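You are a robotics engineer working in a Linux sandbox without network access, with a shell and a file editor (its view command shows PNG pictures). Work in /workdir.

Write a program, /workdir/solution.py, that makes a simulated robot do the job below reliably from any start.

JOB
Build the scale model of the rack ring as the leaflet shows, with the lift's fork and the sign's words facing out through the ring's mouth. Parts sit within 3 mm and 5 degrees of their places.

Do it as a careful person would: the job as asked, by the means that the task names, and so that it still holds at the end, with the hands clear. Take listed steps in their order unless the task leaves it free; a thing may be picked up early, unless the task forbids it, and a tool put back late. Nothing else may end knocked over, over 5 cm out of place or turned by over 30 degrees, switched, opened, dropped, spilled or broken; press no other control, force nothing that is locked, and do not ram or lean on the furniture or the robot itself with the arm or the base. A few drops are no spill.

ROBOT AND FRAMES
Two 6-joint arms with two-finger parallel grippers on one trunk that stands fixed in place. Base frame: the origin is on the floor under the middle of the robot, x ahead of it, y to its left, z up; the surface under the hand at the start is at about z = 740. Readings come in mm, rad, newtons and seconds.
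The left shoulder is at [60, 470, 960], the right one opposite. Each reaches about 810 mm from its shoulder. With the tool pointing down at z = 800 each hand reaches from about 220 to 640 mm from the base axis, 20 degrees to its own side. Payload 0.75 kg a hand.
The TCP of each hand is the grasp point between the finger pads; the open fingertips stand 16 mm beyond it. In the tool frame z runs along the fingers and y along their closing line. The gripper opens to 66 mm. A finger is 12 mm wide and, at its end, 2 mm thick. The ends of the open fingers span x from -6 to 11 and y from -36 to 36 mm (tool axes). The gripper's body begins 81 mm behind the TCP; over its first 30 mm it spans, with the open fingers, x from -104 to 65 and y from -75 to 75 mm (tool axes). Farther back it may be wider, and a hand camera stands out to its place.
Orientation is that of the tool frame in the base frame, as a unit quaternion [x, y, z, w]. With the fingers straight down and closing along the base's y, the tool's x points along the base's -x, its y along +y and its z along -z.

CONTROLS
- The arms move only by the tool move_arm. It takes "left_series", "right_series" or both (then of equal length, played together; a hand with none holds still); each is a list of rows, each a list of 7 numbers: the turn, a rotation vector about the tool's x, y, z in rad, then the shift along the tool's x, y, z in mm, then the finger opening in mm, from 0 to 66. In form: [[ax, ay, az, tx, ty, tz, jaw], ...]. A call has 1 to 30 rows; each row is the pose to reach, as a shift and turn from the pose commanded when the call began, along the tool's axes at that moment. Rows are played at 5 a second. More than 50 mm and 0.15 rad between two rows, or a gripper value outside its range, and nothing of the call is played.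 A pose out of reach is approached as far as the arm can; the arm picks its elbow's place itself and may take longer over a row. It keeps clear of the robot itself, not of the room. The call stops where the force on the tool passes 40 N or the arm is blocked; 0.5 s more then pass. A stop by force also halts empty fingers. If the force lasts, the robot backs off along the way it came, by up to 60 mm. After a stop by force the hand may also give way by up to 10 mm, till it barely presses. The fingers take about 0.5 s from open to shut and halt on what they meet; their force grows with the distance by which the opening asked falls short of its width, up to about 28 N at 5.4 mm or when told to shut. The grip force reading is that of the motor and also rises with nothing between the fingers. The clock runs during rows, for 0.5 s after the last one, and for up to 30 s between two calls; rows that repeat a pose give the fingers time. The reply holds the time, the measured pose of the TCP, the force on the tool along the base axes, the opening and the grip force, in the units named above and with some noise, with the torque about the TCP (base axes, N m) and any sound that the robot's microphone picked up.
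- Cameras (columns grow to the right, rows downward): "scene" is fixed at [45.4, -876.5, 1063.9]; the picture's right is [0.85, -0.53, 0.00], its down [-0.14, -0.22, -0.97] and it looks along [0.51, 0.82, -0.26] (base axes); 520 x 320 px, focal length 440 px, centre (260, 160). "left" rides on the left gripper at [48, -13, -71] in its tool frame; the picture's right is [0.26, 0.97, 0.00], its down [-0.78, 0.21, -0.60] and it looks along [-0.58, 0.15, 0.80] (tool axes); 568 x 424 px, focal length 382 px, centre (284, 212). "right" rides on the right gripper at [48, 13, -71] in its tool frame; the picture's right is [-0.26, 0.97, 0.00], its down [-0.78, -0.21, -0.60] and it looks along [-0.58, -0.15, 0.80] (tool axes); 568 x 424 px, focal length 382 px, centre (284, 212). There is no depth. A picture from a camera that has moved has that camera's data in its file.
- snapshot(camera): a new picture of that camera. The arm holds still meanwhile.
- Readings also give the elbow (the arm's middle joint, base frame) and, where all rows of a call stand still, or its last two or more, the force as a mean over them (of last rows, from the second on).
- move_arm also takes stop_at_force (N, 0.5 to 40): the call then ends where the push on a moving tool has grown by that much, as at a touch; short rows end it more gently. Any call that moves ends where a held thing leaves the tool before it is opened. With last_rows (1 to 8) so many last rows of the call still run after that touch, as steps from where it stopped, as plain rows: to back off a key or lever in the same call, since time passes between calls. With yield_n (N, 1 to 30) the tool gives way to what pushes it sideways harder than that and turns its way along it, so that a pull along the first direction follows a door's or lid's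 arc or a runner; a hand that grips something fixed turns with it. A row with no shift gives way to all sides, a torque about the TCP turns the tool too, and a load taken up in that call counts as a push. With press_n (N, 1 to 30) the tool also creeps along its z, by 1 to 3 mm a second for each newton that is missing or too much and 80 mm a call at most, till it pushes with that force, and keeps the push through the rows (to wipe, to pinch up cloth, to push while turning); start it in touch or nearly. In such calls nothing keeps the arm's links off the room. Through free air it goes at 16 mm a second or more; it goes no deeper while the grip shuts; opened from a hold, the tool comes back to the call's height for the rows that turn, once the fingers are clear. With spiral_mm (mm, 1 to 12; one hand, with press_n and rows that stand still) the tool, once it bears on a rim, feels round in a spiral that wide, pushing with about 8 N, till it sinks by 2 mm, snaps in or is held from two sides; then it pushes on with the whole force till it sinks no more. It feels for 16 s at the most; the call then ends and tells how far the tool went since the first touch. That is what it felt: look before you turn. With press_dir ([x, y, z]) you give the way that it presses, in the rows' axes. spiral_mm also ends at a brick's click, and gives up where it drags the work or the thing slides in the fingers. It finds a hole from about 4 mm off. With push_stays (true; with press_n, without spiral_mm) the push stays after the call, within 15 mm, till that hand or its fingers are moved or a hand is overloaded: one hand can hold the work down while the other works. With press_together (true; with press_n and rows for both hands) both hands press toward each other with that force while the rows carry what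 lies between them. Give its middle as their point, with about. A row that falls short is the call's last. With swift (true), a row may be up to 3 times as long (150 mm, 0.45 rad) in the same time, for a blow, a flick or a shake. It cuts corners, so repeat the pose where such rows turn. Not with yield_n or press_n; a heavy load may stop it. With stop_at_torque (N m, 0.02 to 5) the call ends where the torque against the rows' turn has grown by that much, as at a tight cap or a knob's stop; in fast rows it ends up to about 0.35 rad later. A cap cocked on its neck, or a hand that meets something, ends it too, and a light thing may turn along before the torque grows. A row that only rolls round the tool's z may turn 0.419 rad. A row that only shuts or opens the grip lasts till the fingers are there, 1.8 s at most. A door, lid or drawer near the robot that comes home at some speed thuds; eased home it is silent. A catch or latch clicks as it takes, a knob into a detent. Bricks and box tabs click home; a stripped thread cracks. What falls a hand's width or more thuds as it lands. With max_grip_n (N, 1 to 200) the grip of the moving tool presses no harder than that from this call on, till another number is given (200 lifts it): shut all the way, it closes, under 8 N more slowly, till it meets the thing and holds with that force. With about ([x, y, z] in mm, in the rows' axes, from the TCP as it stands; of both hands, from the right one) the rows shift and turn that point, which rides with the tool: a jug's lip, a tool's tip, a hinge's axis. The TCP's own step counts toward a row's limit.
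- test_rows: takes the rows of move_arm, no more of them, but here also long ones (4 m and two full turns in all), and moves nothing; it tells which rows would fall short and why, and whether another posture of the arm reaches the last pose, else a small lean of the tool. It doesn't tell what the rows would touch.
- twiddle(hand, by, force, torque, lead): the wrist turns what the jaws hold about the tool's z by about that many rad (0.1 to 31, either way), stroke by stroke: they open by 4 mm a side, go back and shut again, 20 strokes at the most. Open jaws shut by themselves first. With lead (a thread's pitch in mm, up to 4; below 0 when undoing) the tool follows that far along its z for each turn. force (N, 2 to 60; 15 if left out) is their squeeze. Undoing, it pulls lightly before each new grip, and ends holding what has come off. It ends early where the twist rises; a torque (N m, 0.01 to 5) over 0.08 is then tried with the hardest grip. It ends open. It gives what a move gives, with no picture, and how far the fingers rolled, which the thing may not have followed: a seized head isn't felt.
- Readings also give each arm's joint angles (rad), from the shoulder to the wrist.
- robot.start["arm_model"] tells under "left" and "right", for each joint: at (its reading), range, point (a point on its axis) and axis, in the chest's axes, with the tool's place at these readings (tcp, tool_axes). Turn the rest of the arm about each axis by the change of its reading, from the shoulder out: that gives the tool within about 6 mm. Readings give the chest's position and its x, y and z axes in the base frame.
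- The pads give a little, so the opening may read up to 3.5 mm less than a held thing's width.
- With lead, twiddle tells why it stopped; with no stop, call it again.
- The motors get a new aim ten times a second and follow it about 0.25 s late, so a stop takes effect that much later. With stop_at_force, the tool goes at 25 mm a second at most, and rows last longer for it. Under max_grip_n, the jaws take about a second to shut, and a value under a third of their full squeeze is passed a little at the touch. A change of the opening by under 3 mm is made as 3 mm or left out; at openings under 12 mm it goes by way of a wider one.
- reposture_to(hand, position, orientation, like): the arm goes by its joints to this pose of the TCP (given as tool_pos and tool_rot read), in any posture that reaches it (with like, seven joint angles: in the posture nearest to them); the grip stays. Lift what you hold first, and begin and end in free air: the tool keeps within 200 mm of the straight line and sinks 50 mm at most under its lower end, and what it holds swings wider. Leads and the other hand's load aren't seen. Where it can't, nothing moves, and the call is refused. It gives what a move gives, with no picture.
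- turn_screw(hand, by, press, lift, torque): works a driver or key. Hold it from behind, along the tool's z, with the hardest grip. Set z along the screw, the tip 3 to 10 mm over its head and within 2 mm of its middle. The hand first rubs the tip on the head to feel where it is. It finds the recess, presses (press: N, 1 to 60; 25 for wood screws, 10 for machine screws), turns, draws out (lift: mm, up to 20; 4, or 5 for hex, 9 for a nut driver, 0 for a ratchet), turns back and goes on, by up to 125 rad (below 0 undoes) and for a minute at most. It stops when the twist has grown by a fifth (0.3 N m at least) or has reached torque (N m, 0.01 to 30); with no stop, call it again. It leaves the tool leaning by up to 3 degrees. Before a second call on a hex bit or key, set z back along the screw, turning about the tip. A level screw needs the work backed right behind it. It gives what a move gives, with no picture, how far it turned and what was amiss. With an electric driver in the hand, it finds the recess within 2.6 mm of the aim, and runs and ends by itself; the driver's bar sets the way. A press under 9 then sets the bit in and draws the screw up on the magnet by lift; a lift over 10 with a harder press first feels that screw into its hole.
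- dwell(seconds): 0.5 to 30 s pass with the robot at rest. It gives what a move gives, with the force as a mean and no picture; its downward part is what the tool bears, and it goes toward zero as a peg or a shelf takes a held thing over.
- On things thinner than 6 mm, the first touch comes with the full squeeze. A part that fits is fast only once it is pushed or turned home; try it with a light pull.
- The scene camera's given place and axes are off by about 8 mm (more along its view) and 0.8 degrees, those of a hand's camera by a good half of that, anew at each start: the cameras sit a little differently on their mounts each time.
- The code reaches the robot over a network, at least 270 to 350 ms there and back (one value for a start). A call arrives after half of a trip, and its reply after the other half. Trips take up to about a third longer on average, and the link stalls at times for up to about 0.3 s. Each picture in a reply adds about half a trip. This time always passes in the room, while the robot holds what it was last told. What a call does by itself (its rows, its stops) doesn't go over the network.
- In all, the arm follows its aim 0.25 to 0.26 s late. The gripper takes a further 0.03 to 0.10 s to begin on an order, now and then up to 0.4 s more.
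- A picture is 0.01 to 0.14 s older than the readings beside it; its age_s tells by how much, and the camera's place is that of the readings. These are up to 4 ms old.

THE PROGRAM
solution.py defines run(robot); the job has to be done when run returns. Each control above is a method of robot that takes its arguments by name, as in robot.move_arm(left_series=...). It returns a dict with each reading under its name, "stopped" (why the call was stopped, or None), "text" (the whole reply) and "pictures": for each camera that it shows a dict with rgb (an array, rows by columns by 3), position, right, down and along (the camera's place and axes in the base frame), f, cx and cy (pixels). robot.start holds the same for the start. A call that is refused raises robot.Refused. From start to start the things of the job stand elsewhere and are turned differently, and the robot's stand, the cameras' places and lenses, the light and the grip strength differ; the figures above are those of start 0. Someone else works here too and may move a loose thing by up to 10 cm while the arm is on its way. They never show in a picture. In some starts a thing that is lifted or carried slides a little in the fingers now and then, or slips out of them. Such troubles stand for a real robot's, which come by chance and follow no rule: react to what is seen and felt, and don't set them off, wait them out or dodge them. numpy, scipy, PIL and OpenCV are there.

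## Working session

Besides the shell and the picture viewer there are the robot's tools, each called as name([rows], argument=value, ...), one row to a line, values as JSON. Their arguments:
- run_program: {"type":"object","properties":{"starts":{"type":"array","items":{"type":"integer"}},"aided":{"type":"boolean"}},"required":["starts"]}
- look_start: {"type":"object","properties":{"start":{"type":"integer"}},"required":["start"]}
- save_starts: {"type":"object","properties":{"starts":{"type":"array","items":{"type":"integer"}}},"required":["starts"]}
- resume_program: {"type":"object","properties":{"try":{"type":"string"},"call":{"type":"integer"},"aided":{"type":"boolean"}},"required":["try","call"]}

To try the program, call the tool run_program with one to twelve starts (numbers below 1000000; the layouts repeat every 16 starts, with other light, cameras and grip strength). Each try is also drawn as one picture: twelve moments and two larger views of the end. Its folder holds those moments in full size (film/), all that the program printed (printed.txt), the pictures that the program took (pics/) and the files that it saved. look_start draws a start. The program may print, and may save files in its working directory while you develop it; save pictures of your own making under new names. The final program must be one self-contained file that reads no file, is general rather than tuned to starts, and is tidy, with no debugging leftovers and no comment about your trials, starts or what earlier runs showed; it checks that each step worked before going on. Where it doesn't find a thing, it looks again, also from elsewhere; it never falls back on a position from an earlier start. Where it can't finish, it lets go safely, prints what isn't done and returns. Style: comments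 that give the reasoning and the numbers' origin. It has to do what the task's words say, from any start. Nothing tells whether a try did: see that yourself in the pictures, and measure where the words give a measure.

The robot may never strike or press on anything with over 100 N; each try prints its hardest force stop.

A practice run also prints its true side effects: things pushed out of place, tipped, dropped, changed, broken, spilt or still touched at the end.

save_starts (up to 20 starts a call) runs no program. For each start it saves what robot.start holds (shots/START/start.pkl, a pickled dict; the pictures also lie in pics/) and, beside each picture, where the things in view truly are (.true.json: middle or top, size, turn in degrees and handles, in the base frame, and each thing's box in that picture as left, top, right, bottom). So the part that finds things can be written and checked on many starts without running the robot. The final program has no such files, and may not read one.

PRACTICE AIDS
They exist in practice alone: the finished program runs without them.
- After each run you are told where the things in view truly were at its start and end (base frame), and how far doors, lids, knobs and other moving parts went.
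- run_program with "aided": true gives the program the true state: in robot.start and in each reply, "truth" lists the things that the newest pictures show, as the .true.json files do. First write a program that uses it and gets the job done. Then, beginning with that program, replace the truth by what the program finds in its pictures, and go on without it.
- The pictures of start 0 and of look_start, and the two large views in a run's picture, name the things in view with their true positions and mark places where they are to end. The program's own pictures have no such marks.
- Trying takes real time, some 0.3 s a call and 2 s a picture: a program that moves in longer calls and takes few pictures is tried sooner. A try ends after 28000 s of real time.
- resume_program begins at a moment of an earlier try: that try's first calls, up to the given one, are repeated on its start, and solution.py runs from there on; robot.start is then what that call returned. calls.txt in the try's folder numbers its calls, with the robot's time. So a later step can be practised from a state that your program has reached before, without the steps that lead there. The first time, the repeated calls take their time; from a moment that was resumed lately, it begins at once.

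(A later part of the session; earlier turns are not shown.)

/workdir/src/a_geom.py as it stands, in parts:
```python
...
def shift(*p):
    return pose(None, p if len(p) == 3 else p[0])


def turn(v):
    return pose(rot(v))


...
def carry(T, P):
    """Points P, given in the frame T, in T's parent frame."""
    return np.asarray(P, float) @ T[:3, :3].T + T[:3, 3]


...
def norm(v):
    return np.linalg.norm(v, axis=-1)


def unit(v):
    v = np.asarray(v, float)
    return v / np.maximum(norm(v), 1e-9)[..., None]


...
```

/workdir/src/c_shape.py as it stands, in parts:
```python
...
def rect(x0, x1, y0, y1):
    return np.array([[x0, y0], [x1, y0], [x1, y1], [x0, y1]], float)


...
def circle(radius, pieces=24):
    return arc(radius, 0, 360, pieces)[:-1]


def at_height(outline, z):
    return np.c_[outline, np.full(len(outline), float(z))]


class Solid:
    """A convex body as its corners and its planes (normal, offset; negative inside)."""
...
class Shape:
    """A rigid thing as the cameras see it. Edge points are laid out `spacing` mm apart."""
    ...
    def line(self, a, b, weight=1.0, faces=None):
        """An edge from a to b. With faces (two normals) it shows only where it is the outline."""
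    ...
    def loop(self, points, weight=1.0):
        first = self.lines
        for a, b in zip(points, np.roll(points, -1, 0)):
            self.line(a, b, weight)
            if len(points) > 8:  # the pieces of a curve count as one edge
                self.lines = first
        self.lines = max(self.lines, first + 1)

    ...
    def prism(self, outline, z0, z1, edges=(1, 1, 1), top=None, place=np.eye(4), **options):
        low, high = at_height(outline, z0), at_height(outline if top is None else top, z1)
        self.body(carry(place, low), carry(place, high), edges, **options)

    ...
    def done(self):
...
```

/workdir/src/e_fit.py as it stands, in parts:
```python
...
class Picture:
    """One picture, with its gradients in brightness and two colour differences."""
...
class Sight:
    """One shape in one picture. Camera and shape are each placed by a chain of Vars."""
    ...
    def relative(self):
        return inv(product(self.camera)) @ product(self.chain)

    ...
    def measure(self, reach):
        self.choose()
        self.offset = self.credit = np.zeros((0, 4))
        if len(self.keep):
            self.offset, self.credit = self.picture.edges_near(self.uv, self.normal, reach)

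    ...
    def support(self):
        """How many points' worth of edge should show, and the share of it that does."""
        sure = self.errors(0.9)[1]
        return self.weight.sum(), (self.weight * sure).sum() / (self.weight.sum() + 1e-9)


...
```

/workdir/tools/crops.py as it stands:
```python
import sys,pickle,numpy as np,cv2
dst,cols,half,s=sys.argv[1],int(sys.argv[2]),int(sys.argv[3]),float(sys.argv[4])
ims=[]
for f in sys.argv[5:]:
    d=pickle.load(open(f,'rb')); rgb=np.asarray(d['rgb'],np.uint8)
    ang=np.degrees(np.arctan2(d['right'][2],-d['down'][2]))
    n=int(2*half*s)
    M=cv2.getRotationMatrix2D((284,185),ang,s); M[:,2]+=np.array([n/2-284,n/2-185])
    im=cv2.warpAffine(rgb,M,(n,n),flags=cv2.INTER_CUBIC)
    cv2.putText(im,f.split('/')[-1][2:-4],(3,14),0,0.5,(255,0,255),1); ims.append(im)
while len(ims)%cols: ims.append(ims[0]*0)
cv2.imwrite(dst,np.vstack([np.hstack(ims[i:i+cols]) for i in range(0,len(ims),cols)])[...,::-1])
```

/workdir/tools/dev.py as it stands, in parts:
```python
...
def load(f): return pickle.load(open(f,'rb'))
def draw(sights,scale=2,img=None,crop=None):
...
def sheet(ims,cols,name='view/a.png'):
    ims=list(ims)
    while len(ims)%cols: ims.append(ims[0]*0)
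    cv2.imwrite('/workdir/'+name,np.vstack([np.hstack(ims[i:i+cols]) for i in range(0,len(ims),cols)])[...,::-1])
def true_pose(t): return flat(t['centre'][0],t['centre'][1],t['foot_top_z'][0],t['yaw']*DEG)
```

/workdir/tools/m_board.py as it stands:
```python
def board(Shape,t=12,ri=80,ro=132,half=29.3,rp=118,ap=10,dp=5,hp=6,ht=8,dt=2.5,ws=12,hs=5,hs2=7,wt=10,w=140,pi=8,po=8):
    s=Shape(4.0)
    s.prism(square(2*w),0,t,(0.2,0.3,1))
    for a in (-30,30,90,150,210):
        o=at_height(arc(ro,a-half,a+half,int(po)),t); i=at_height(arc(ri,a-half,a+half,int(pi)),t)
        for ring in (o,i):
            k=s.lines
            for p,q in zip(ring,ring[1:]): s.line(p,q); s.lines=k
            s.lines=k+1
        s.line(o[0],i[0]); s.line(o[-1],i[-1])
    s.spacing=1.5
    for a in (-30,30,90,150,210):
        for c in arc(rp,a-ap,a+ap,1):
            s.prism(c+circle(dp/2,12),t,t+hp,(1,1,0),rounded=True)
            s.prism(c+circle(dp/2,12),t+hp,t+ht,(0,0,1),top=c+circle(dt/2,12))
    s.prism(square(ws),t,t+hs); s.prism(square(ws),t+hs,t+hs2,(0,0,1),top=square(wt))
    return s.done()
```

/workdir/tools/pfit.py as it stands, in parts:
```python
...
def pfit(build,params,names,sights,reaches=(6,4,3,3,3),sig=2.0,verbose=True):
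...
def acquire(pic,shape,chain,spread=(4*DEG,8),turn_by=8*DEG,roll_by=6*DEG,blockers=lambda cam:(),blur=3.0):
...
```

View /workdir/start0/pics/000_scene.png

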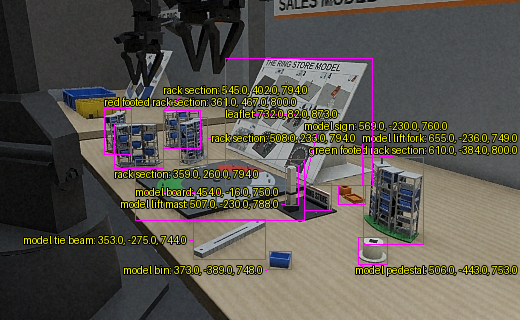

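```bash
cd /workdir; ls runs/004_start9 runs/005_start6 view; cat shots/0/pics/000_scene.true.json | head -80; cat solution.py | tail -40
```

```text
runs/004_start9:
calls.txt
film
film.png
pics
printed.txt
solution.py
v_r000_leaf_-192_40.pkl
v_r000_leaf_-192_40.png
v_r001_leaf_-192_40.pkl
v_r001_leaf_-192_40.png
v_r002_leaf_-192_40.pkl
v_r002_leaf_-192_40.png
v_r003_leaf_-192_40.pkl
v_r003_leaf_-192_40.png
v_r004_leaf_-192_40.pkl
v_r004_leaf_-192_40.png
v_r005_leaf_-192_40.pkl
v_r005_leaf_-192_40.png
v_r006_pedestal_200_88.pkl
v_r006_pedestal_200_88.png
v_r007_pedestal_180_55.pkl
v_r007_pedestal_180_55.png
v_r008_pedestal_270_55.pkl
v_r008_pedestal_270_55.png
v_r009_pedestal_90_55.pkl
v_r009_pedestal_90_55.png
v_r010_pedestal_0_60.pkl
v_r010_pedestal_0_60.png
v_r011_pedestal_225_30.pkl
v_r011_pedestal_225_30.png
v_r012_pedestal_135_30.pkl
v_r012_pedestal_135_30.png
v_r013_pedestal_300_30.pkl
v_r013_pedestal_300_30.png
v_r014_bin_200_88.pkl
v_r014_bin_200_88.png
v_r015_bin_180_55.pkl
v_r015_bin_180_55.png
v_r016_bin_270_55.pkl
v_r016_bin_270_55.png
v_r017_bin_90_55.pkl
v_r017_bin_90_55.png
v_r018_bin_0_60.pkl
v_r018_bin_0_60.png
v_r019_fork_180_55.pkl
v_r019_fork_180_55.png
v_r020_fork_90_55.pkl
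v_r020_fork_90_55.png
v_r021_mast_200_88.pkl
v_r021_mast_200_88.png
v_r022_mast_180_55.pkl
v_r022_mast_180_55.png
v_r023_mast_270_55.pkl
v_r023_mast_270_55.png
v_r024_mast_90_55.pkl
v_r024_mast_90_55.png
v_r025_mast_0_60.pkl
v_r025_mast_0_60.png
v_r026_mast_225_30.pkl
v_r026_mast_225_30.png
v_r027_mast_135_30.pkl
v_r027_mast_135_30.png
v_r028_mast_300_30.pkl
v_r028_mast_300_30.png
v_r029_sign_200_88.pkl
v_r029_sign_200_88.png
v_r030_sign_180_55.pkl
v_r030_sign_180_55.png
v_r031_sign_270_55.pkl
v_r031_sign_270_55.png
v_r032_sign_90_55.pkl
v_r032_sign_90_55.png
v_r033_sign_0_60.pkl
v_r033_sign_0_60.png
v_r034_sign_225_30.pkl
v_r034_sign_225_30.png
v_r035_beam_200_88.pkl
v_r035_beam_200_88.png
v_r036_beam_180_55.pkl
v_r036_beam_180_55.png
v_r037_beam_270_55.pkl
v_r037_beam_270_55.png
v_r038_beam_90_55.pkl
v_r038_beam_90_55.png
v_r039_beam_0_60.pkl
v_r039_beam_0_60.png
v_r040_beam_225_30.pkl
v_r040_beam_225_30.png
v_r041_beam_135_30.pkl
v_r041_beam_135_30.png
v_r042_beam_300_30.pkl
v_r042_beam_300_30.png

runs/005_start6:
calls.txt
film
film.png
pics
printed.txt
solution.py
v_l000_rackA_146_88.pkl
v_l000_rackA_146_88.png
v_l001_rackA_236_20.pkl
v_l001_rackA_236_20.png
v_l002_rackA_236_50.pkl
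v_l002_rackA_236_50.png
v_l003_rackA_416_50.pkl
v_l003_rackA_416_50.png
v_l004_rackA_146_40.pkl
v_l004_rackA_146_40.png
v_l005_rackA_326_40.pkl
v_l005_rackA_326_40.png
v_l006_rackA_191_35.pkl
v_l006_rackA_191_35.png
v_l007_rackA_281_35.pkl
v_l007_rackA_281_35.png
v_l008_rackA_461_35.pkl
v_l008_rackA_461_35.png
v_l009_rackA_416_70.pkl
v_l009_rackA_416_70.png
v_l010_rackB_90_88.pkl
v_l010_rackB_90_88.png
v_l011_rackB_180_50.pkl
v_l011_rackB_180_50.png
v_l012_rackB_360_50.pkl
v_l012_rackB_360_50.png
v_l013_rackB_90_40.pkl
v_l013_rackB_90_40.png
v_l014_rackB_270_40.pkl
v_l014_rackB_270_40.png
v_l015_rackB_225_35.pkl
v_l015_rackB_225_35.png
v_l016_rackB_315_35.pkl
v_l016_rackB_315_35.png
v_l017_rackB_405_35.pkl
v_l017_rackB_405_35.png
v_l018_rackB_360_70.pkl
v_l018_rackB_360_70.png
v_l019_red_-22_88.pkl
v_l019_red_-22_88.png
v_l020_red_68_20.pkl
v_l020_red_68_20.png
v_l021_red_68_50.pkl
v_l021_red_68_50.png
v_l022_red_248_50.pkl
v_l022_red_248_50.png
v_l023_red_-22_40.pkl
v_l023_red_-22_40.png
v_l024_red_158_40.pkl
v_l024_red_158_40.png
v_l025_red_23_35.pkl
v_l025_red_23_35.png
v_l026_red_113_35.pkl
v_l026_red_113_35.png
v_l027_red_203_35.pkl
v_l027_red_203_35.png
v_l028_red_248_70.pkl
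v_l028_red_248_70.png
v_l029_board_120_75.pkl
v_l029_board_120_75.png
v_l030_board_120_60.pkl
v_l030_board_120_60.png
v_l031_board_180_60.pkl
v_l031_board_180_60.png
v_l032_own66.pkl
v_l032_own66.png
v_l033_own20.pkl
v_l033_own20.png
v_l034_own66.pkl
v_l034_own66.png
v_l035_own20.pkl
v_l035_own20.png
v_l036_own66.pkl
v_l036_own66.png
v_l037_own20.pkl
v_l037_own20.png
v_l038_own0.pkl
v_l038_own0.png
v_r000_board_240_75.pkl
v_r000_board_240_75.png
v_r001_board_240_60.pkl
v_r001_board_240_60.png
v_r002_grip_270_0.pkl
v_r002_grip_270_0.png
v_r003_grip0_66.pkl
v_r003_grip0_66.png
v_r004_grip0_20.pkl
v_r004_grip0_20.png
v_r005_grip90_66.pkl
v_r005_grip90_66.png
v_r006_grip90_20.pkl
v_r006_grip90_20.png
v_r007_grip-90_66.pkl
v_r007_grip-90_66.png
v_r008_grip-90_20.pkl
v_r008_grip-90_20.png

view:
a.png
b.png
c.png
d.png
e.png
sc0.png
sc1.png
{"time_s": 0.0, "things": [{"name": "model board", "centre": [454.0, -16.0, 750.0], "size": [280.0, 280.0, 20.0], "yaw": -177.0, "tilt": 0, "foot_top_z": [740.0, 760.0], "box": [135, 159, 304, 220]}, {"name": "red footed rack section", "centre": [361.0, 467.0, 800.0], "size": [125.0, 54.0, 120.0], "yaw": -127.0, "tilt": 0, "foot_top_z": [740.0, 860.0], "box": [104, 108, 131, 154]}, {"name": "rack section", "centre": [359.0, 260.0, 794.0], "size": [125.0, 54.0, 108.0], "yaw": -23.0, "tilt": 0, "foot_top_z": [740.0, 848.0], "box": [114, 123, 163, 168]}, {"name": "rack section", "centre": [545.0, 402.0, 794.0], "size": [125.0, 54.0, 108.0], "yaw": -11.0, "tilt": 0, "foot_top_z": [740.0, 848.0], "box": [163, 110, 200, 148]}, {"name": "rack section", "centre": [508.0, 233.0, 794.0], "size": [125.0, 54.0, 108.0], "yaw": -138.0, "tilt": 0, "foot_top_z": [740.0, 848.0], "box": [179, 117, 207, 165]}, {"name": "green footed rack section", "centre": [610.0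, -384.0, 800.0], "size": [125.0, 54.0, 120.0], "yaw": 82.0, "tilt": 0, "foot_top_z": [740.0, 860.0], "box": [363, 157, 423, 244]}, {"name": "model pedestal", "centre": [506.0, -443.0, 753.0], "size": [42.0, 42.0, 26.0], "yaw": 34.0, "tilt": 0, "foot_top_z": [740.0, 766.0], "box": [358, 237, 387, 264]}, {"name": "model lift mast", "centre": [507.0, -230.0, 788.0], "size": [18.0, 18.0, 88.0], "yaw": -90.0, "tilt": 0, "foot_top_z": [744.0, 832.0], "box": [285, 165, 298, 205]}, {"name": "model lift fork", "centre": [655.0, -236.0, 749.0], "size": [26.0, 64.0, 18.0], "yaw": -9.0, "tilt": 0, "foot_top_z": [740.0, 758.0], "box": [338, 185, 365, 204]}, {"name": "model bin", "centre": [373.0, -389.0, 748.0], "size": [20.0, 30.0, 16.0], "yaw": 45.0, "tilt": 0, "foot_top_z": [740.0, 756.0], "box": [269, 251, 291, 269]}, {"name": "model tie beam", "centre": [353.0, -275.0, 744.0], "size": [151.0, 22.0, 9.0], "yaw": -161.0, "tilt": 0, "foot_top_z": [740.0, 749.0], "box": [193, 219, 265, 259]}, {"name": "model sign", "centre": [569.0, -230.0, 760.0], "size": [80.0, 3.0, 32.0], "yaw": -90.0, "tilt": 0, "foot_top_z": [744.0, 776.0], "box": [304, 183, 331, 210]}, {"name": "leaflet", "centre": [732.0, 82.0, 873.0], "size": [420.0, 193.0, 265.0], "yaw": -89.0, "tilt": 0, "foot_top_z": [740.0, 1005.0], "box": [225, 58, 372, 185]}]}                if q[4]>0.25 and q[2]>0.35: cand.append((np.abs(q-s.q).sum(),q))
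        for _,q in sorted(cand,key=lambda c:c[0]):
            if s.travel(q,things): return s.snap(tag+f'_{az:.0f}_{el:.0f}')
        print('no view',tag,az,el)
    def snap(s,tag,cam=None):
        cam=cam or s.side
        r=s.r.snapshot(camera=cam); pic=r['pictures'][cam]
        d=dict(pic); d['truth']=r.get('truth'); d['read']={k:v for k,v in s.last.items() if k not in('pictures','text')}; d['cmd']=(s.p,s.R); d['side']=cam; d['tag']=tag
        n=len(s.log); s.log.append(tag)
        pickle.dump(d,open(f'v_{s.side[0]}{n:03d}_{tag}.pkl','wb'))
        Image.fromarray(np.asarray(pic['rgb'],np.uint8)).save(f'v_{s.side[0]}{n:03d}_{tag}.png')
        return d
def run(robot):
    arms={'left':Arm(robot,'left'),'right':Arm(robot,'right')}
    th=robot.start['truth']; T={t['name']:t for t in th}
    th=th+[dict(name='leaflet',centre=[760,0,873],size=[700,193,265],yaw=-90)]
    b=np.array(T['model board']['centre']); rng=np.random.default_rng(1)
    park=lambda a:a.repo(ik(a.side,np.array([300,-450*SG[a.side],1080.]),DOWN)[0])
    for a in arms.values(): park(a)
    for a in arms.values():
        n=0; g=-SG[a.side]
        for k in range(200):
            close=n>=22
            az=g*rng.uniform(60,190); el=rng.uniform(25,88); d=rng.uniform(180,380); off=rng.uniform(-60,60,2)
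            if close:
                d=150; off=[0,0] if n%2 else rz(D(T['model board']['yaw']))[:2,:2]@[-118*g,0]; el=rng.uniform(30,70)
            ro=rng.integers(-180,180)
            if a.view(b+[off[0],off[1],0],d,az,el,th,'cal',rolls=[ro]) is not None: n+=1
            if n>=28: break
        if a.side=='left':
            R=rz(D(-45))@ry(D(-30))@rz(D(150))@DOWN; p=b+[20,10,110]
            q=[q for q in ik(a.side,p,R) if q[4]>0][0]
            print(a.travel(q,th)); a.snap('step')
            for ax in range(3):
                for st in [1]*8+[-1]*14+[1]*6:
                    a.go(a.p+np.eye(3)[ax]*st*1.0,a.R); a.snap('step')
            for jaw in (66,55,45,35,25,15,8,0):
                a.go(a.p,a.R,jaw); a.go(a.p,a.R,jaw); a.snap(f'jaw{jaw}')
            a.jaw=66
        a.go(a.p+[-20,g*20,100],a.R); park(a)
```

```bash
cd /workdir; python tools/crops.py view/a.png 3 150 2.0 runs/005_start6/v_l000*.pkl runs/005_start6/v_l001*.pkl runs/005_start6/v_l002*.pkl runs/005_start6/v_l003*.pkl runs/005_start6/v_l004*.pkl runs/005_start6/v_l008*.pkl; python tools/crops.py view/b.png 3 150 2.0 runs/005_start6/v_l019*.pkl runs/005_start6/v_l020*.pkl runs/005_start6/v_l021*.pkl runs/005_start6/v_l022*.pkl runs/005_start6/v_l023*.pkl runs/005_start6/v_l027*.pkl
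```

```text
(no output)
```

View /workdir/view/a.png

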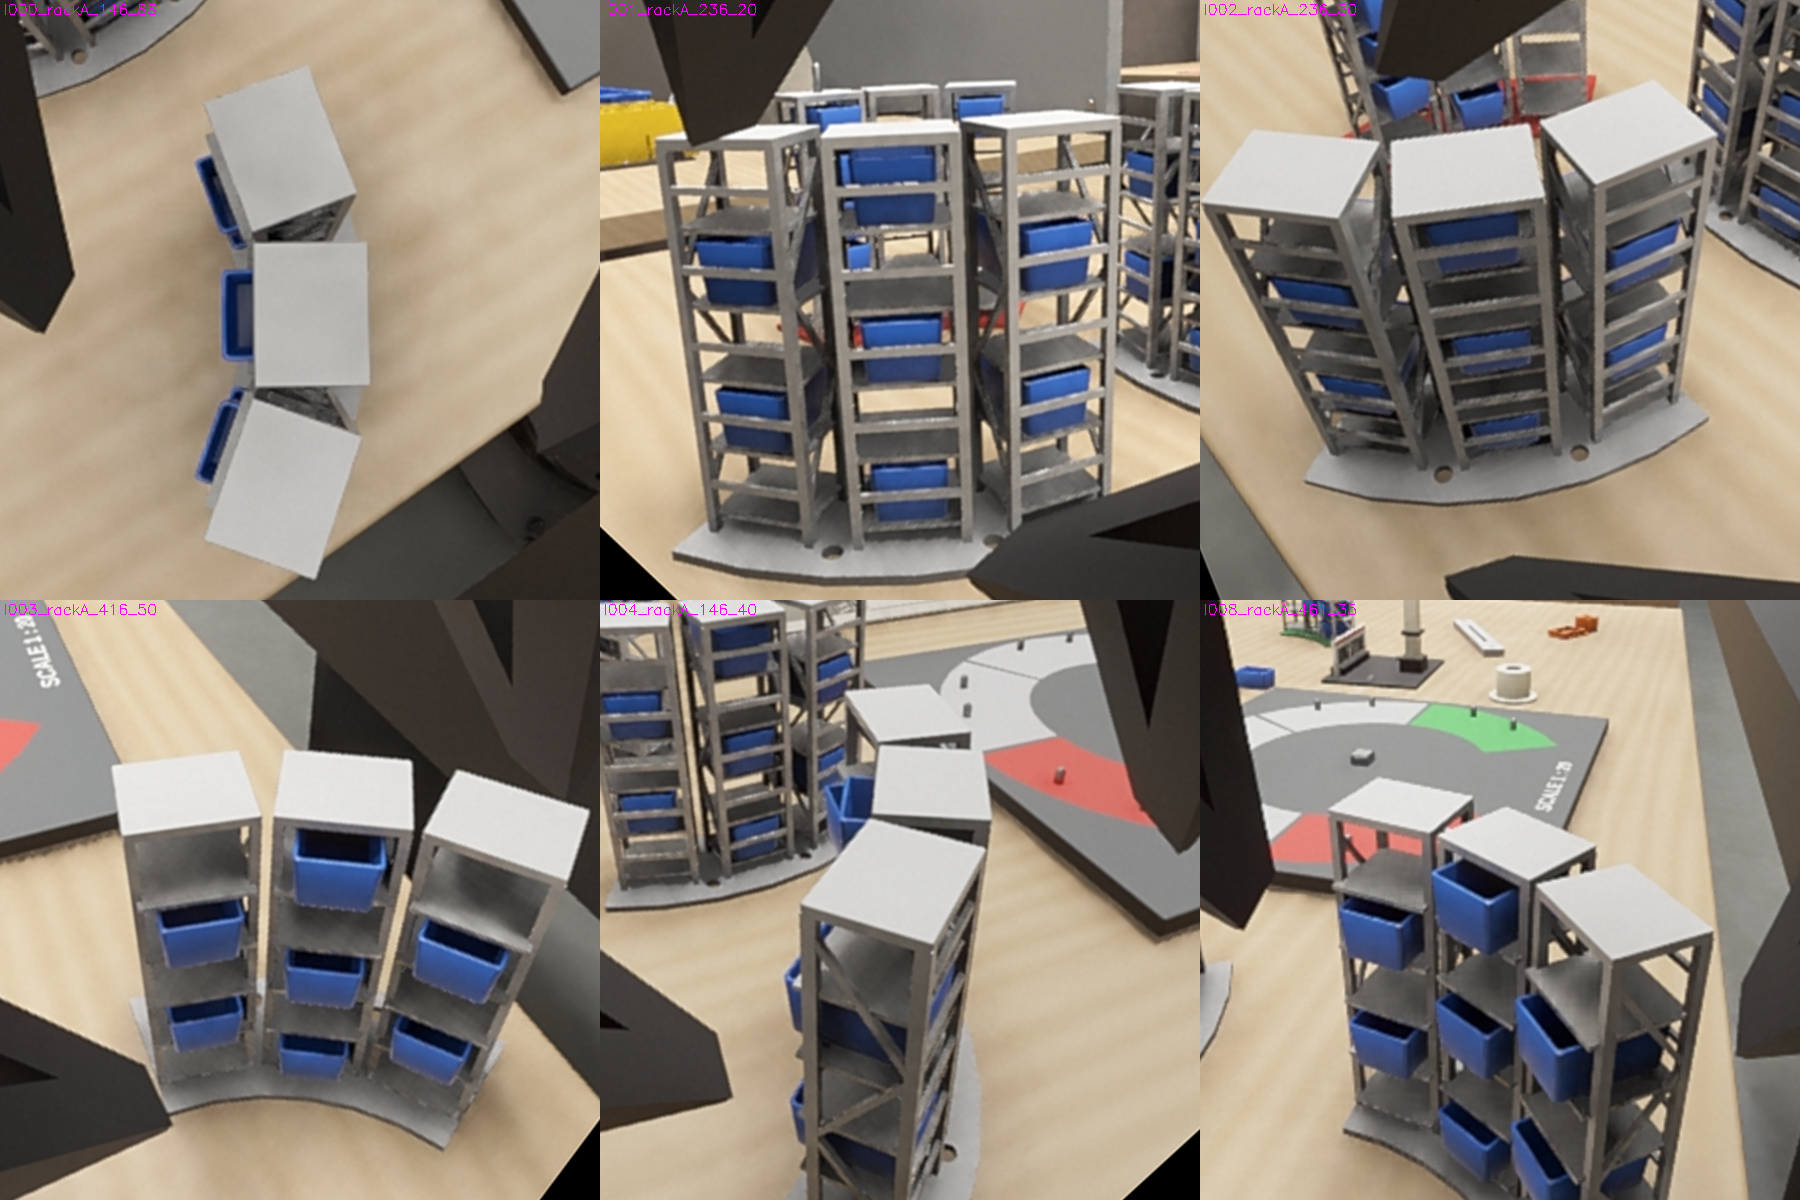

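View /workdir/view/b.png

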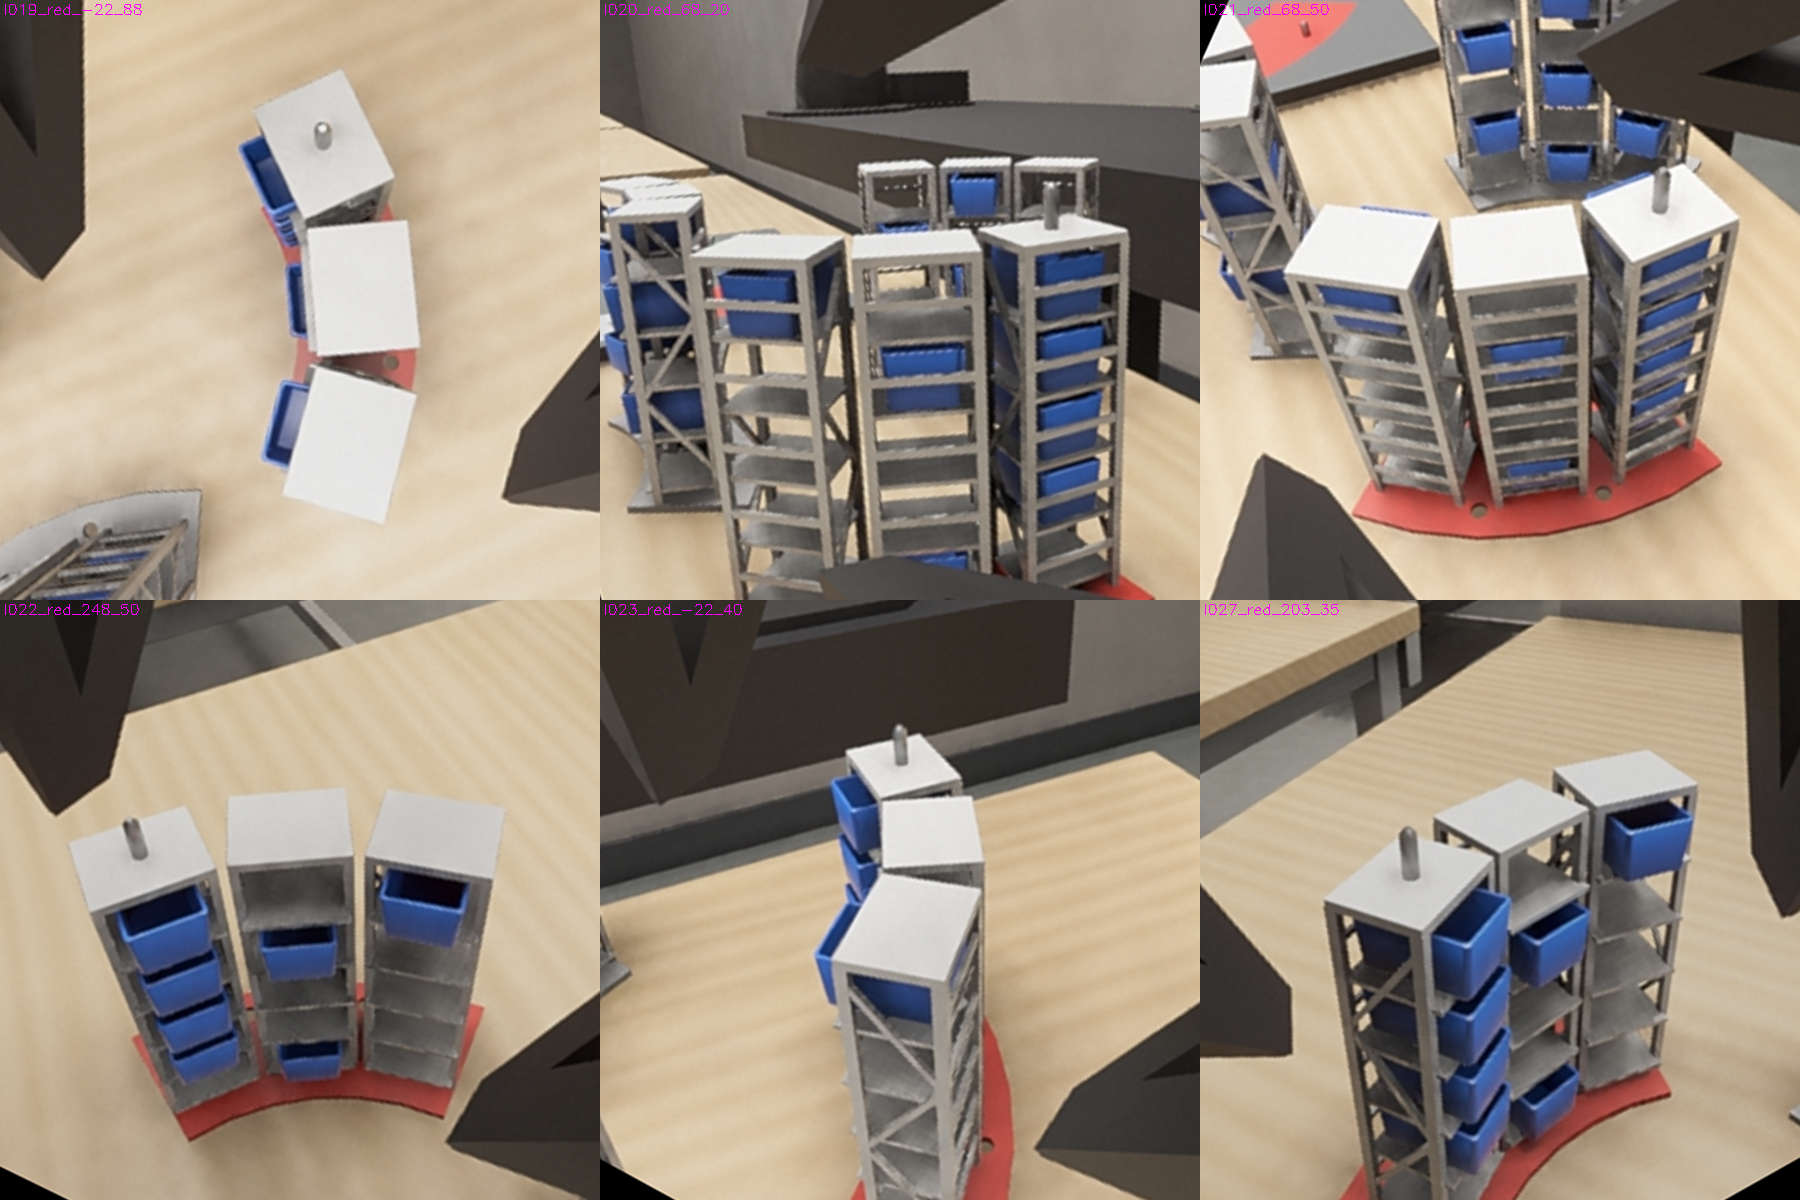

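```bash
cd /workdir; cat > tools/fit_board.py <<'E'
exec(open('/workdir/tools/dev.py').read()); exec(open('/workdir/tools/pfit.py').read()); exec(open('/workdir/tools/m_board.py').read())
cal=load('data/cal6.pkl')
P=dict(t=12,ri=80.06,ro=132.5,half=29.08,rp=119.6,ap=10,dp=5,hp=6,ht=8,dt=2.5,ws=12,hs=5,hs2=7,wt=10,w=140)
S=[]
for c in cal:
    if not c['tag'].startswith('cal') or c['q'][1]<0.5: continue
    d=load(c['f']); p=Picture(d)
    S.append(Sight(p,[Var(c['C'],(1*DEG,3))],board(Shape,**P),[Var(c['B'])]))
print(len(S))
for pi,po in ((8,8),(6,6),(5,5),(12,12)):
    b=lambda Sh,**k: board(Sh,pi=pi,po=po,**k)
    Q=pfit(b,P,['t','ri','ro','half','rp','ap','dp','hp','ht','dt','ws','hs','hs2','wt'],S,reaches=(4,3,3))
    for s in S: s.shape=b(Shape,**Q); s.measure(3)
    print(pi,po,np.mean([s.support()[1] for s in S]))
S.sort(key=lambda s:norm(s.relative()[:3,3]))
sheet([draw([s]) for s in S[:4]],2)
E
time python tools/fit_board.py
```

```text
54
t=9.56(0.05), ri=80.07(0.01), ro=132.45(0.01), half=29.06(0.00), rp=119.45(0.01), ap=10.00(0.00), dp=4.84(0.01), hp=6.04(2.00), ht=8.00(0.02), dt=2.65(0.02), ws=11.82(0.02), hs=5.35(0.03), hs2=7.05(0.02), wt=10.32(0.03)
8 8 0.6856651466025028
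t=9.56(0.05), ri=80.15(0.01), ro=132.59(0.01), half=29.06(0.00), rp=119.45(0.01), ap=10.00(0.00), dp=4.83(0.01), hp=5.83(2.00), ht=8.01(0.02), dt=2.65(0.02), ws=11.60(0.02), hs=7.05(0.04), hs2=7.05(0.03), wt=10.32(0.04)
6 6 0.6833874570315542
t=9.55(0.05), ri=80.24(0.01), ro=132.74(0.01), half=29.06(0.00), rp=119.43(0.01), ap=10.00(0.00), dp=4.82(0.01), hp=5.80(2.00), ht=8.03(0.02), dt=2.65(0.02), ws=11.60(0.02), hs=7.05(0.04), hs2=7.04(0.03), wt=10.32(0.04)
5 5 0.682043428337452
t=9.55(0.05), ri=80.00(0.01), ro=132.34(0.01), half=29.06(0.00), rp=119.43(0.01), ap=10.00(0.00), dp=4.82(0.01), hp=5.82(2.00), ht=8.02(0.02), dt=2.65(0.02), ws=11.60(0.02), hs=7.06(0.04), hs2=7.04(0.03), wt=10.31(0.04)
12 12 0.6860531223987191
real	0m53.059s
user	1m8.979s
sys	0m2.471s
```

View /workdir/view/a.png

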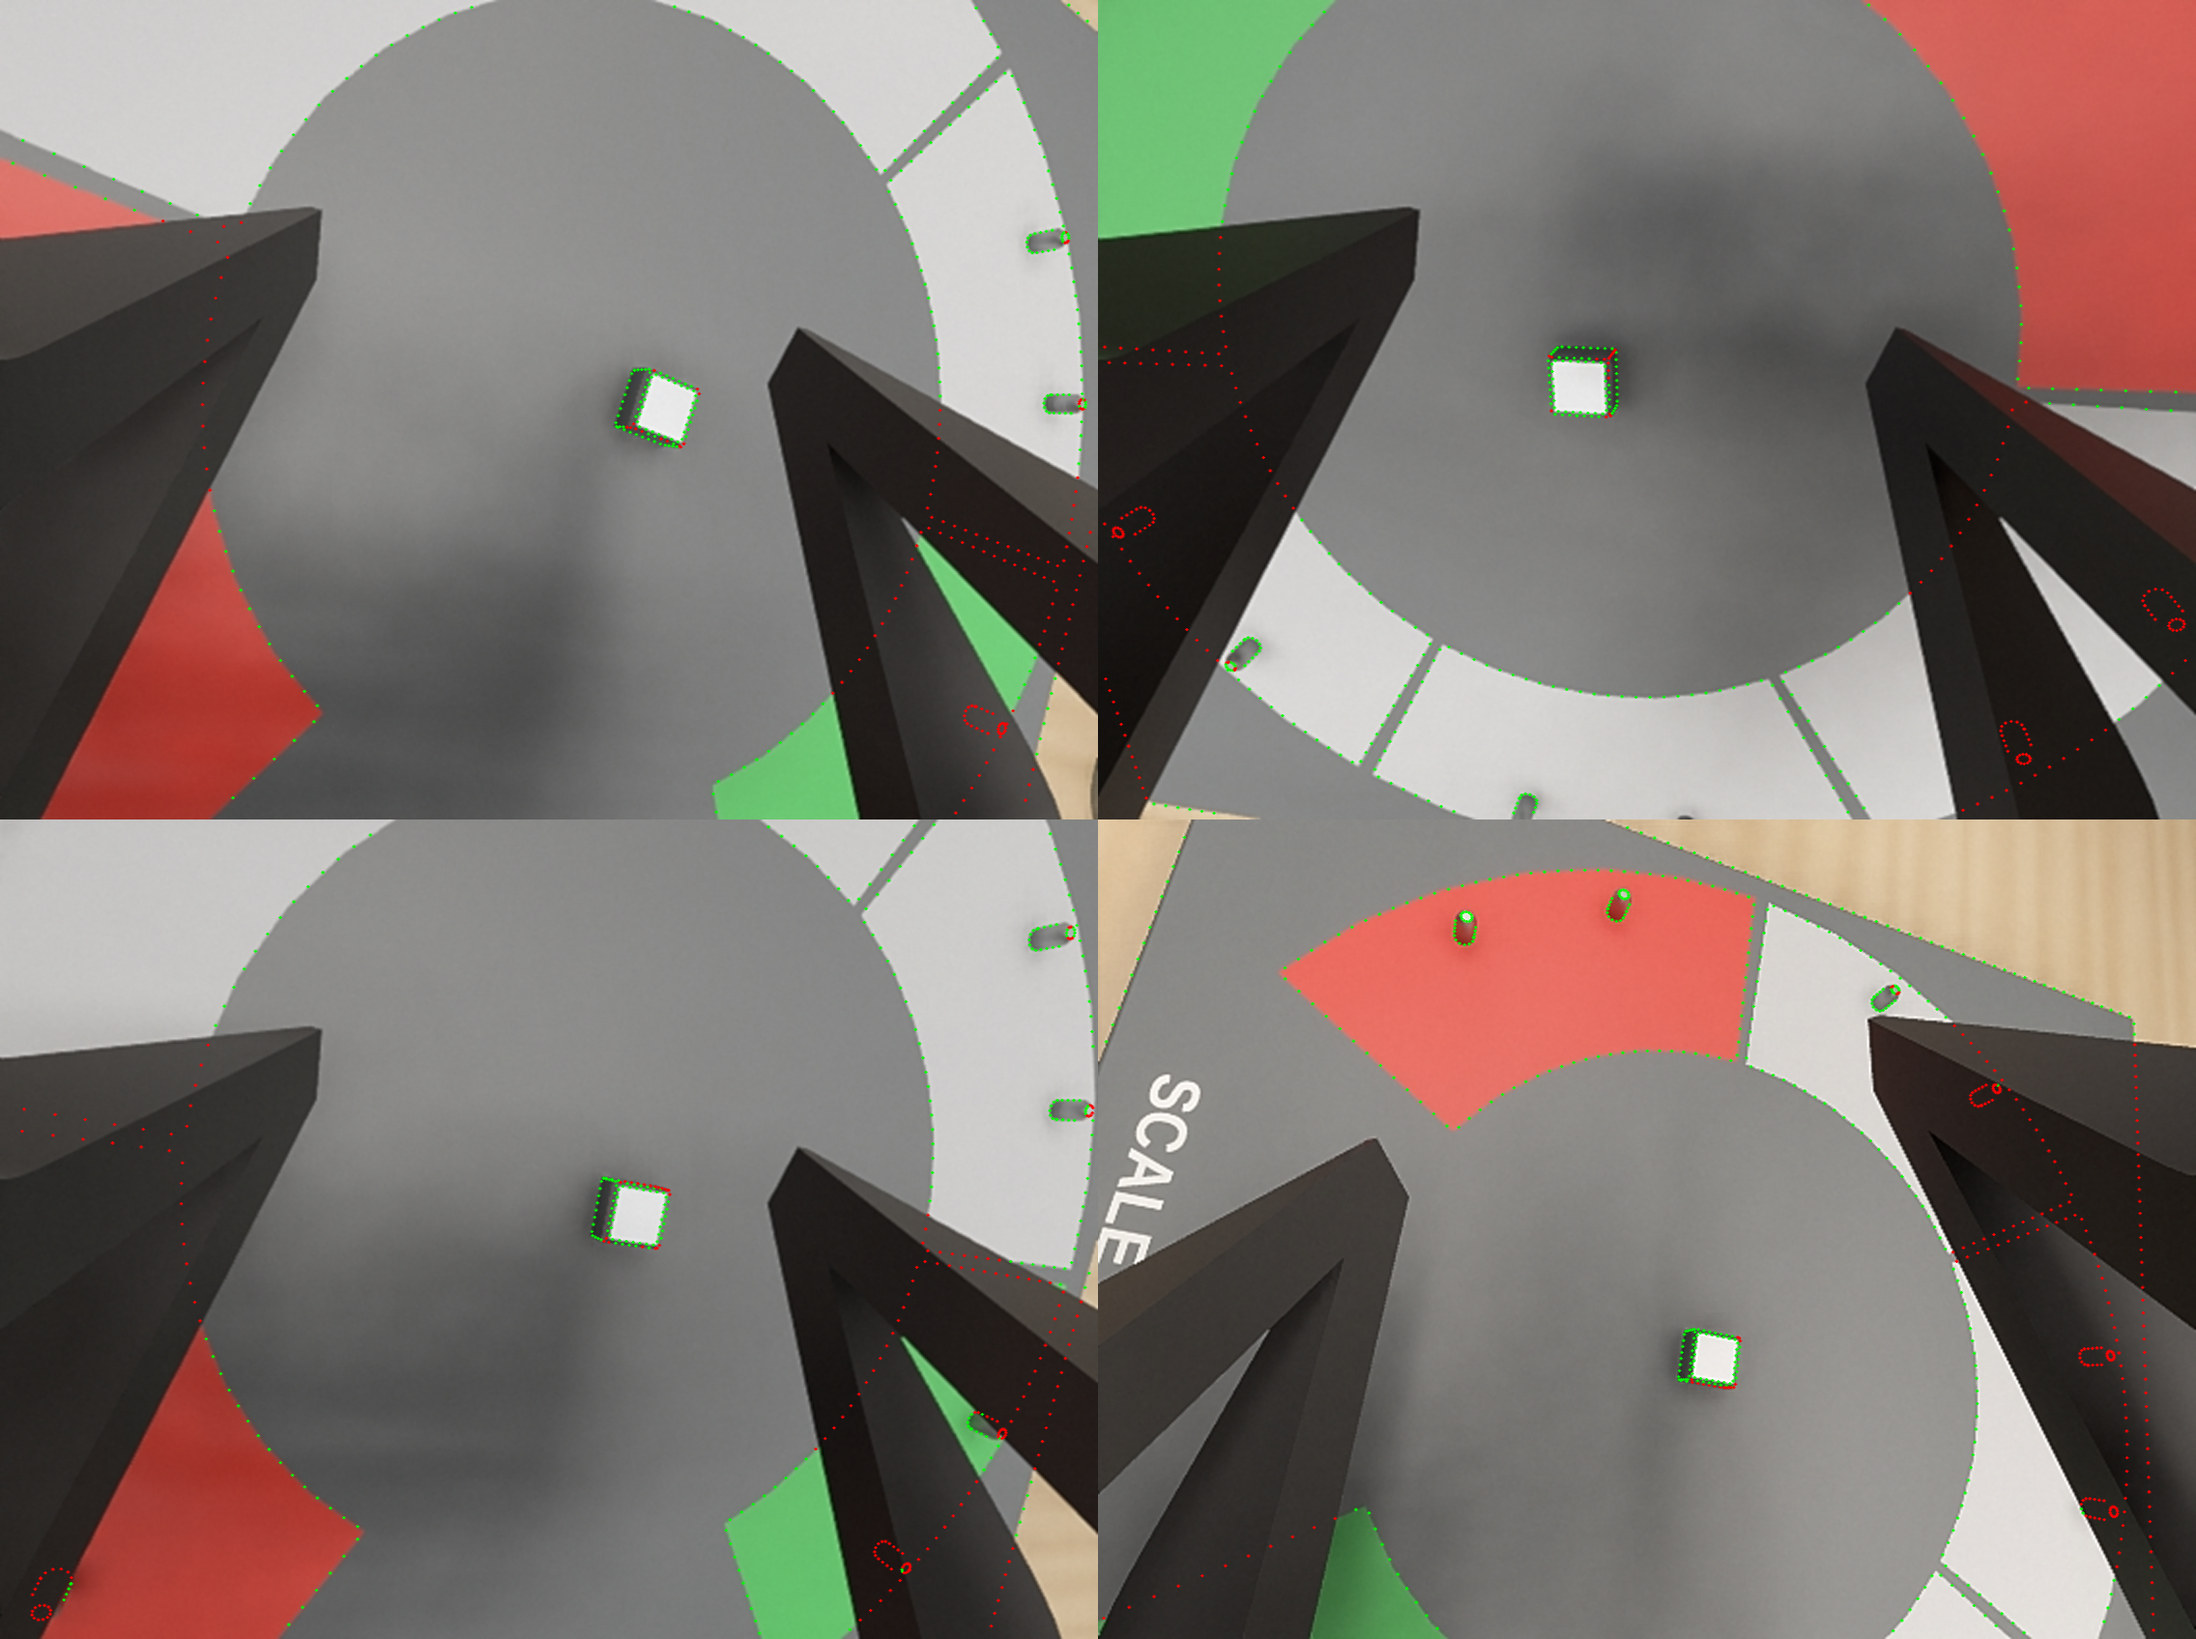

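```bash
cd /workdir; cat > tools/fit_rack.py <<'E'
exec(open('/workdir/tools/dev.py').read()); exec(open('/workdir/tools/pfit.py').read())
def rack(Shape,pin=0,c0=91,c1=115,wc=30,H=108,tc=2,fi=86,fo=130,half=28.6,tf=3,rp=119.45,dh=6,post=3,rpin=103,dpin=5,hpin=12,dt=2.6,ab=20,n=6,y0=103,sh0=7,shp=20,sin_=2):
    s=Shape(2.0); O=shift(0,-y0,0)
    o=arc(fo,90-half,90+half,int(n)); i=arc(fi,90-half,90+half,int(n))
    for k in range(int(n)):
        s.solids.append(Solid(carry(O,np.r_[at_height(np.r_[o[k:k+2],i[k:k+2]],0),at_height(np.r_[o[k:k+2],i[k:k+2]],tf)])))
    ring=np.r_[o,i[::-1]]
    for z,w in ((tf,1),(0,0.5)):
        P=carry(O,at_height(ring,z))
        for a,b in zip(P,np.roll(P,-1,0)): s.line(a,b,w)
    for c in arc(rp,80,100,1): s.loop(carry(O,at_height(c+circle(dh/2,12),tf)))
    for a in (-ab,0,ab):
        B=O@turn(Z*a*DEG)
        s.prism(rect(-wc/2,wc/2,c0,c1),H-tc,H,(0.3,0,1),place=B)
        s.prism(rect(-wc/2,wc/2,c0,c1),tf,H-tc,(0,1,0),place=B)
    if pin:
        B=O@turn(Z*pin*ab*DEG)@shift(0,rpin,0)
        s.prism(circle(dpin/2,12),H,H+hpin-2,(1,1,0),place=B,rounded=True)
        s.prism(circle(dpin/2,12),H+hpin-2,H+hpin,(0,0,1),top=circle(dt/2,12),place=B)
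    return s.done()
if __name__=='__main__':
  S={}
  for f in sorted(glob.glob('runs/005_start6/v_l0[012]*.pkl')):
    d=load(f); tag=d['tag'].split('_')[0]
    if tag not in('rackA','rackB','red'): continue
    p=Picture(d); ts=[t for t in d['truth'] if 'rack' in t['name']]
    ax=p.given[:3,2]
    t=min(ts,key=lambda t:norm(np.cross(unit(np.array(t['centre'])-p.given[:3,3]),ax))+norm(np.array(t['centre'])-p.given[:3,3])/1000)
    s=acquire(p,rack(Shape,pin=1 if tag=='red' else 0),[Var(true_pose(t))],turn_by=6*DEG,blur=2.0)
    print(f[-30:],t['centre'],t['yaw'],np.round(s.q,2)); S.setdefault(tag,[]).append(s)
  pickle.dump({k:[(s.picture,s.camera[0].T,s.chain[0].T) for s in v] for k,v in S.items()},open('data/racks.pkl','wb'))
  sheet([draw([s],1.5,crop=450) for s in (S['rackA']+S['red'])],5)
E
time python tools/fit_rack.py
```

```text
start6/v_l000_rackA_146_88.pkl [275.0, 298.0, 794.0] 146.0 [238.36   0.73]
start6/v_l001_rackA_236_20.pkl [275.0, 298.0, 794.0] 146.0 [516.82   0.63]
start6/v_l002_rackA_236_50.pkl [275.0, 298.0, 794.0] 146.0 [399.26   0.74]
start6/v_l003_rackA_416_50.pkl [275.0, 298.0, 794.0] 146.0 [435.22   0.78]
start6/v_l004_rackA_146_40.pkl [275.0, 298.0, 794.0] 146.0 [378.3    0.64]
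start6/v_l005_rackA_326_40.pkl [275.0, 298.0, 794.0] 146.0 [357.46   0.62]
start6/v_l006_rackA_191_35.pkl [275.0, 298.0, 794.0] 146.0 [460.91   0.65]
start6/v_l007_rackA_281_35.pkl [275.0, 298.0, 794.0] 146.0 [462.12   0.65]
start6/v_l008_rackA_461_35.pkl [275.0, 298.0, 794.0] 146.0 [451.52   0.7 ]
start6/v_l009_rackA_416_70.pkl [275.0, 298.0, 794.0] 146.0 [257.1    0.72]
_start6/v_l010_rackB_90_88.pkl [412.0, 287.0, 794.0] 90.0 [250.1    0.65]
start6/v_l011_rackB_180_50.pkl [412.0, 287.0, 794.0] 90.0 [358.81   0.73]
start6/v_l012_rackB_360_50.pkl [412.0, 287.0, 794.0] 90.0 [369.99   0.78]
_start6/v_l013_rackB_90_40.pkl [412.0, 287.0, 794.0] 90.0 [350.55   0.65]
start6/v_l014_rackB_270_40.pkl [412.0, 287.0, 794.0] 90.0 [341.16   0.62]
start6/v_l015_rackB_225_35.pkl [412.0, 287.0, 794.0] 90.0 [459.8    0.61]
start6/v_l016_rackB_315_35.pkl [412.0, 287.0, 794.0] 90.0 [459.38   0.67]
start6/v_l017_rackB_405_35.pkl [412.0, 287.0, 794.0] 90.0 [455.71   0.61]
start6/v_l018_rackB_360_70.pkl [412.0, 287.0, 794.0] 90.0 [247.     0.74]
5_start6/v_l019_red_-22_88.pkl [365.0, 425.0, 800.0] -22.0 [249.74   0.72]
05_start6/v_l020_red_68_20.pkl [365.0, 425.0, 800.0] -22.0 [506.     0.56]
05_start6/v_l021_red_68_50.pkl [365.0, 425.0, 800.0] -22.0 [380.82   0.77]
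5_start6/v_l022_red_248_50.pkl [365.0, 425.0, 800.0] -22.0 [390.37   0.78]
5_start6/v_l023_red_-22_40.pkl [365.0, 425.0, 800.0] -22.0 [293.87   0.62]
5_start6/v_l024_red_158_40.pkl [365.0, 425.0, 800.0] -22.0 [353.7    0.67]
05_start6/v_l025_red_23_35.pkl [365.0, 425.0, 800.0] -22.0 [467.35   0.68]
5_start6/v_l026_red_113_35.pkl [365.0, 425.0, 800.0] -22.0 [480.72   0.67]
5_start6/v_l027_red_203_35.pkl [365.0, 425.0, 800.0] -22.0 [476.75   0.62]
5_start6/v_l028_red_248_70.pkl [365.0, 425.0, 800.0] -22.0 [260.4    0.73]
real	0m15.641s
user	0m14.453s
sys	0m1.254s
```

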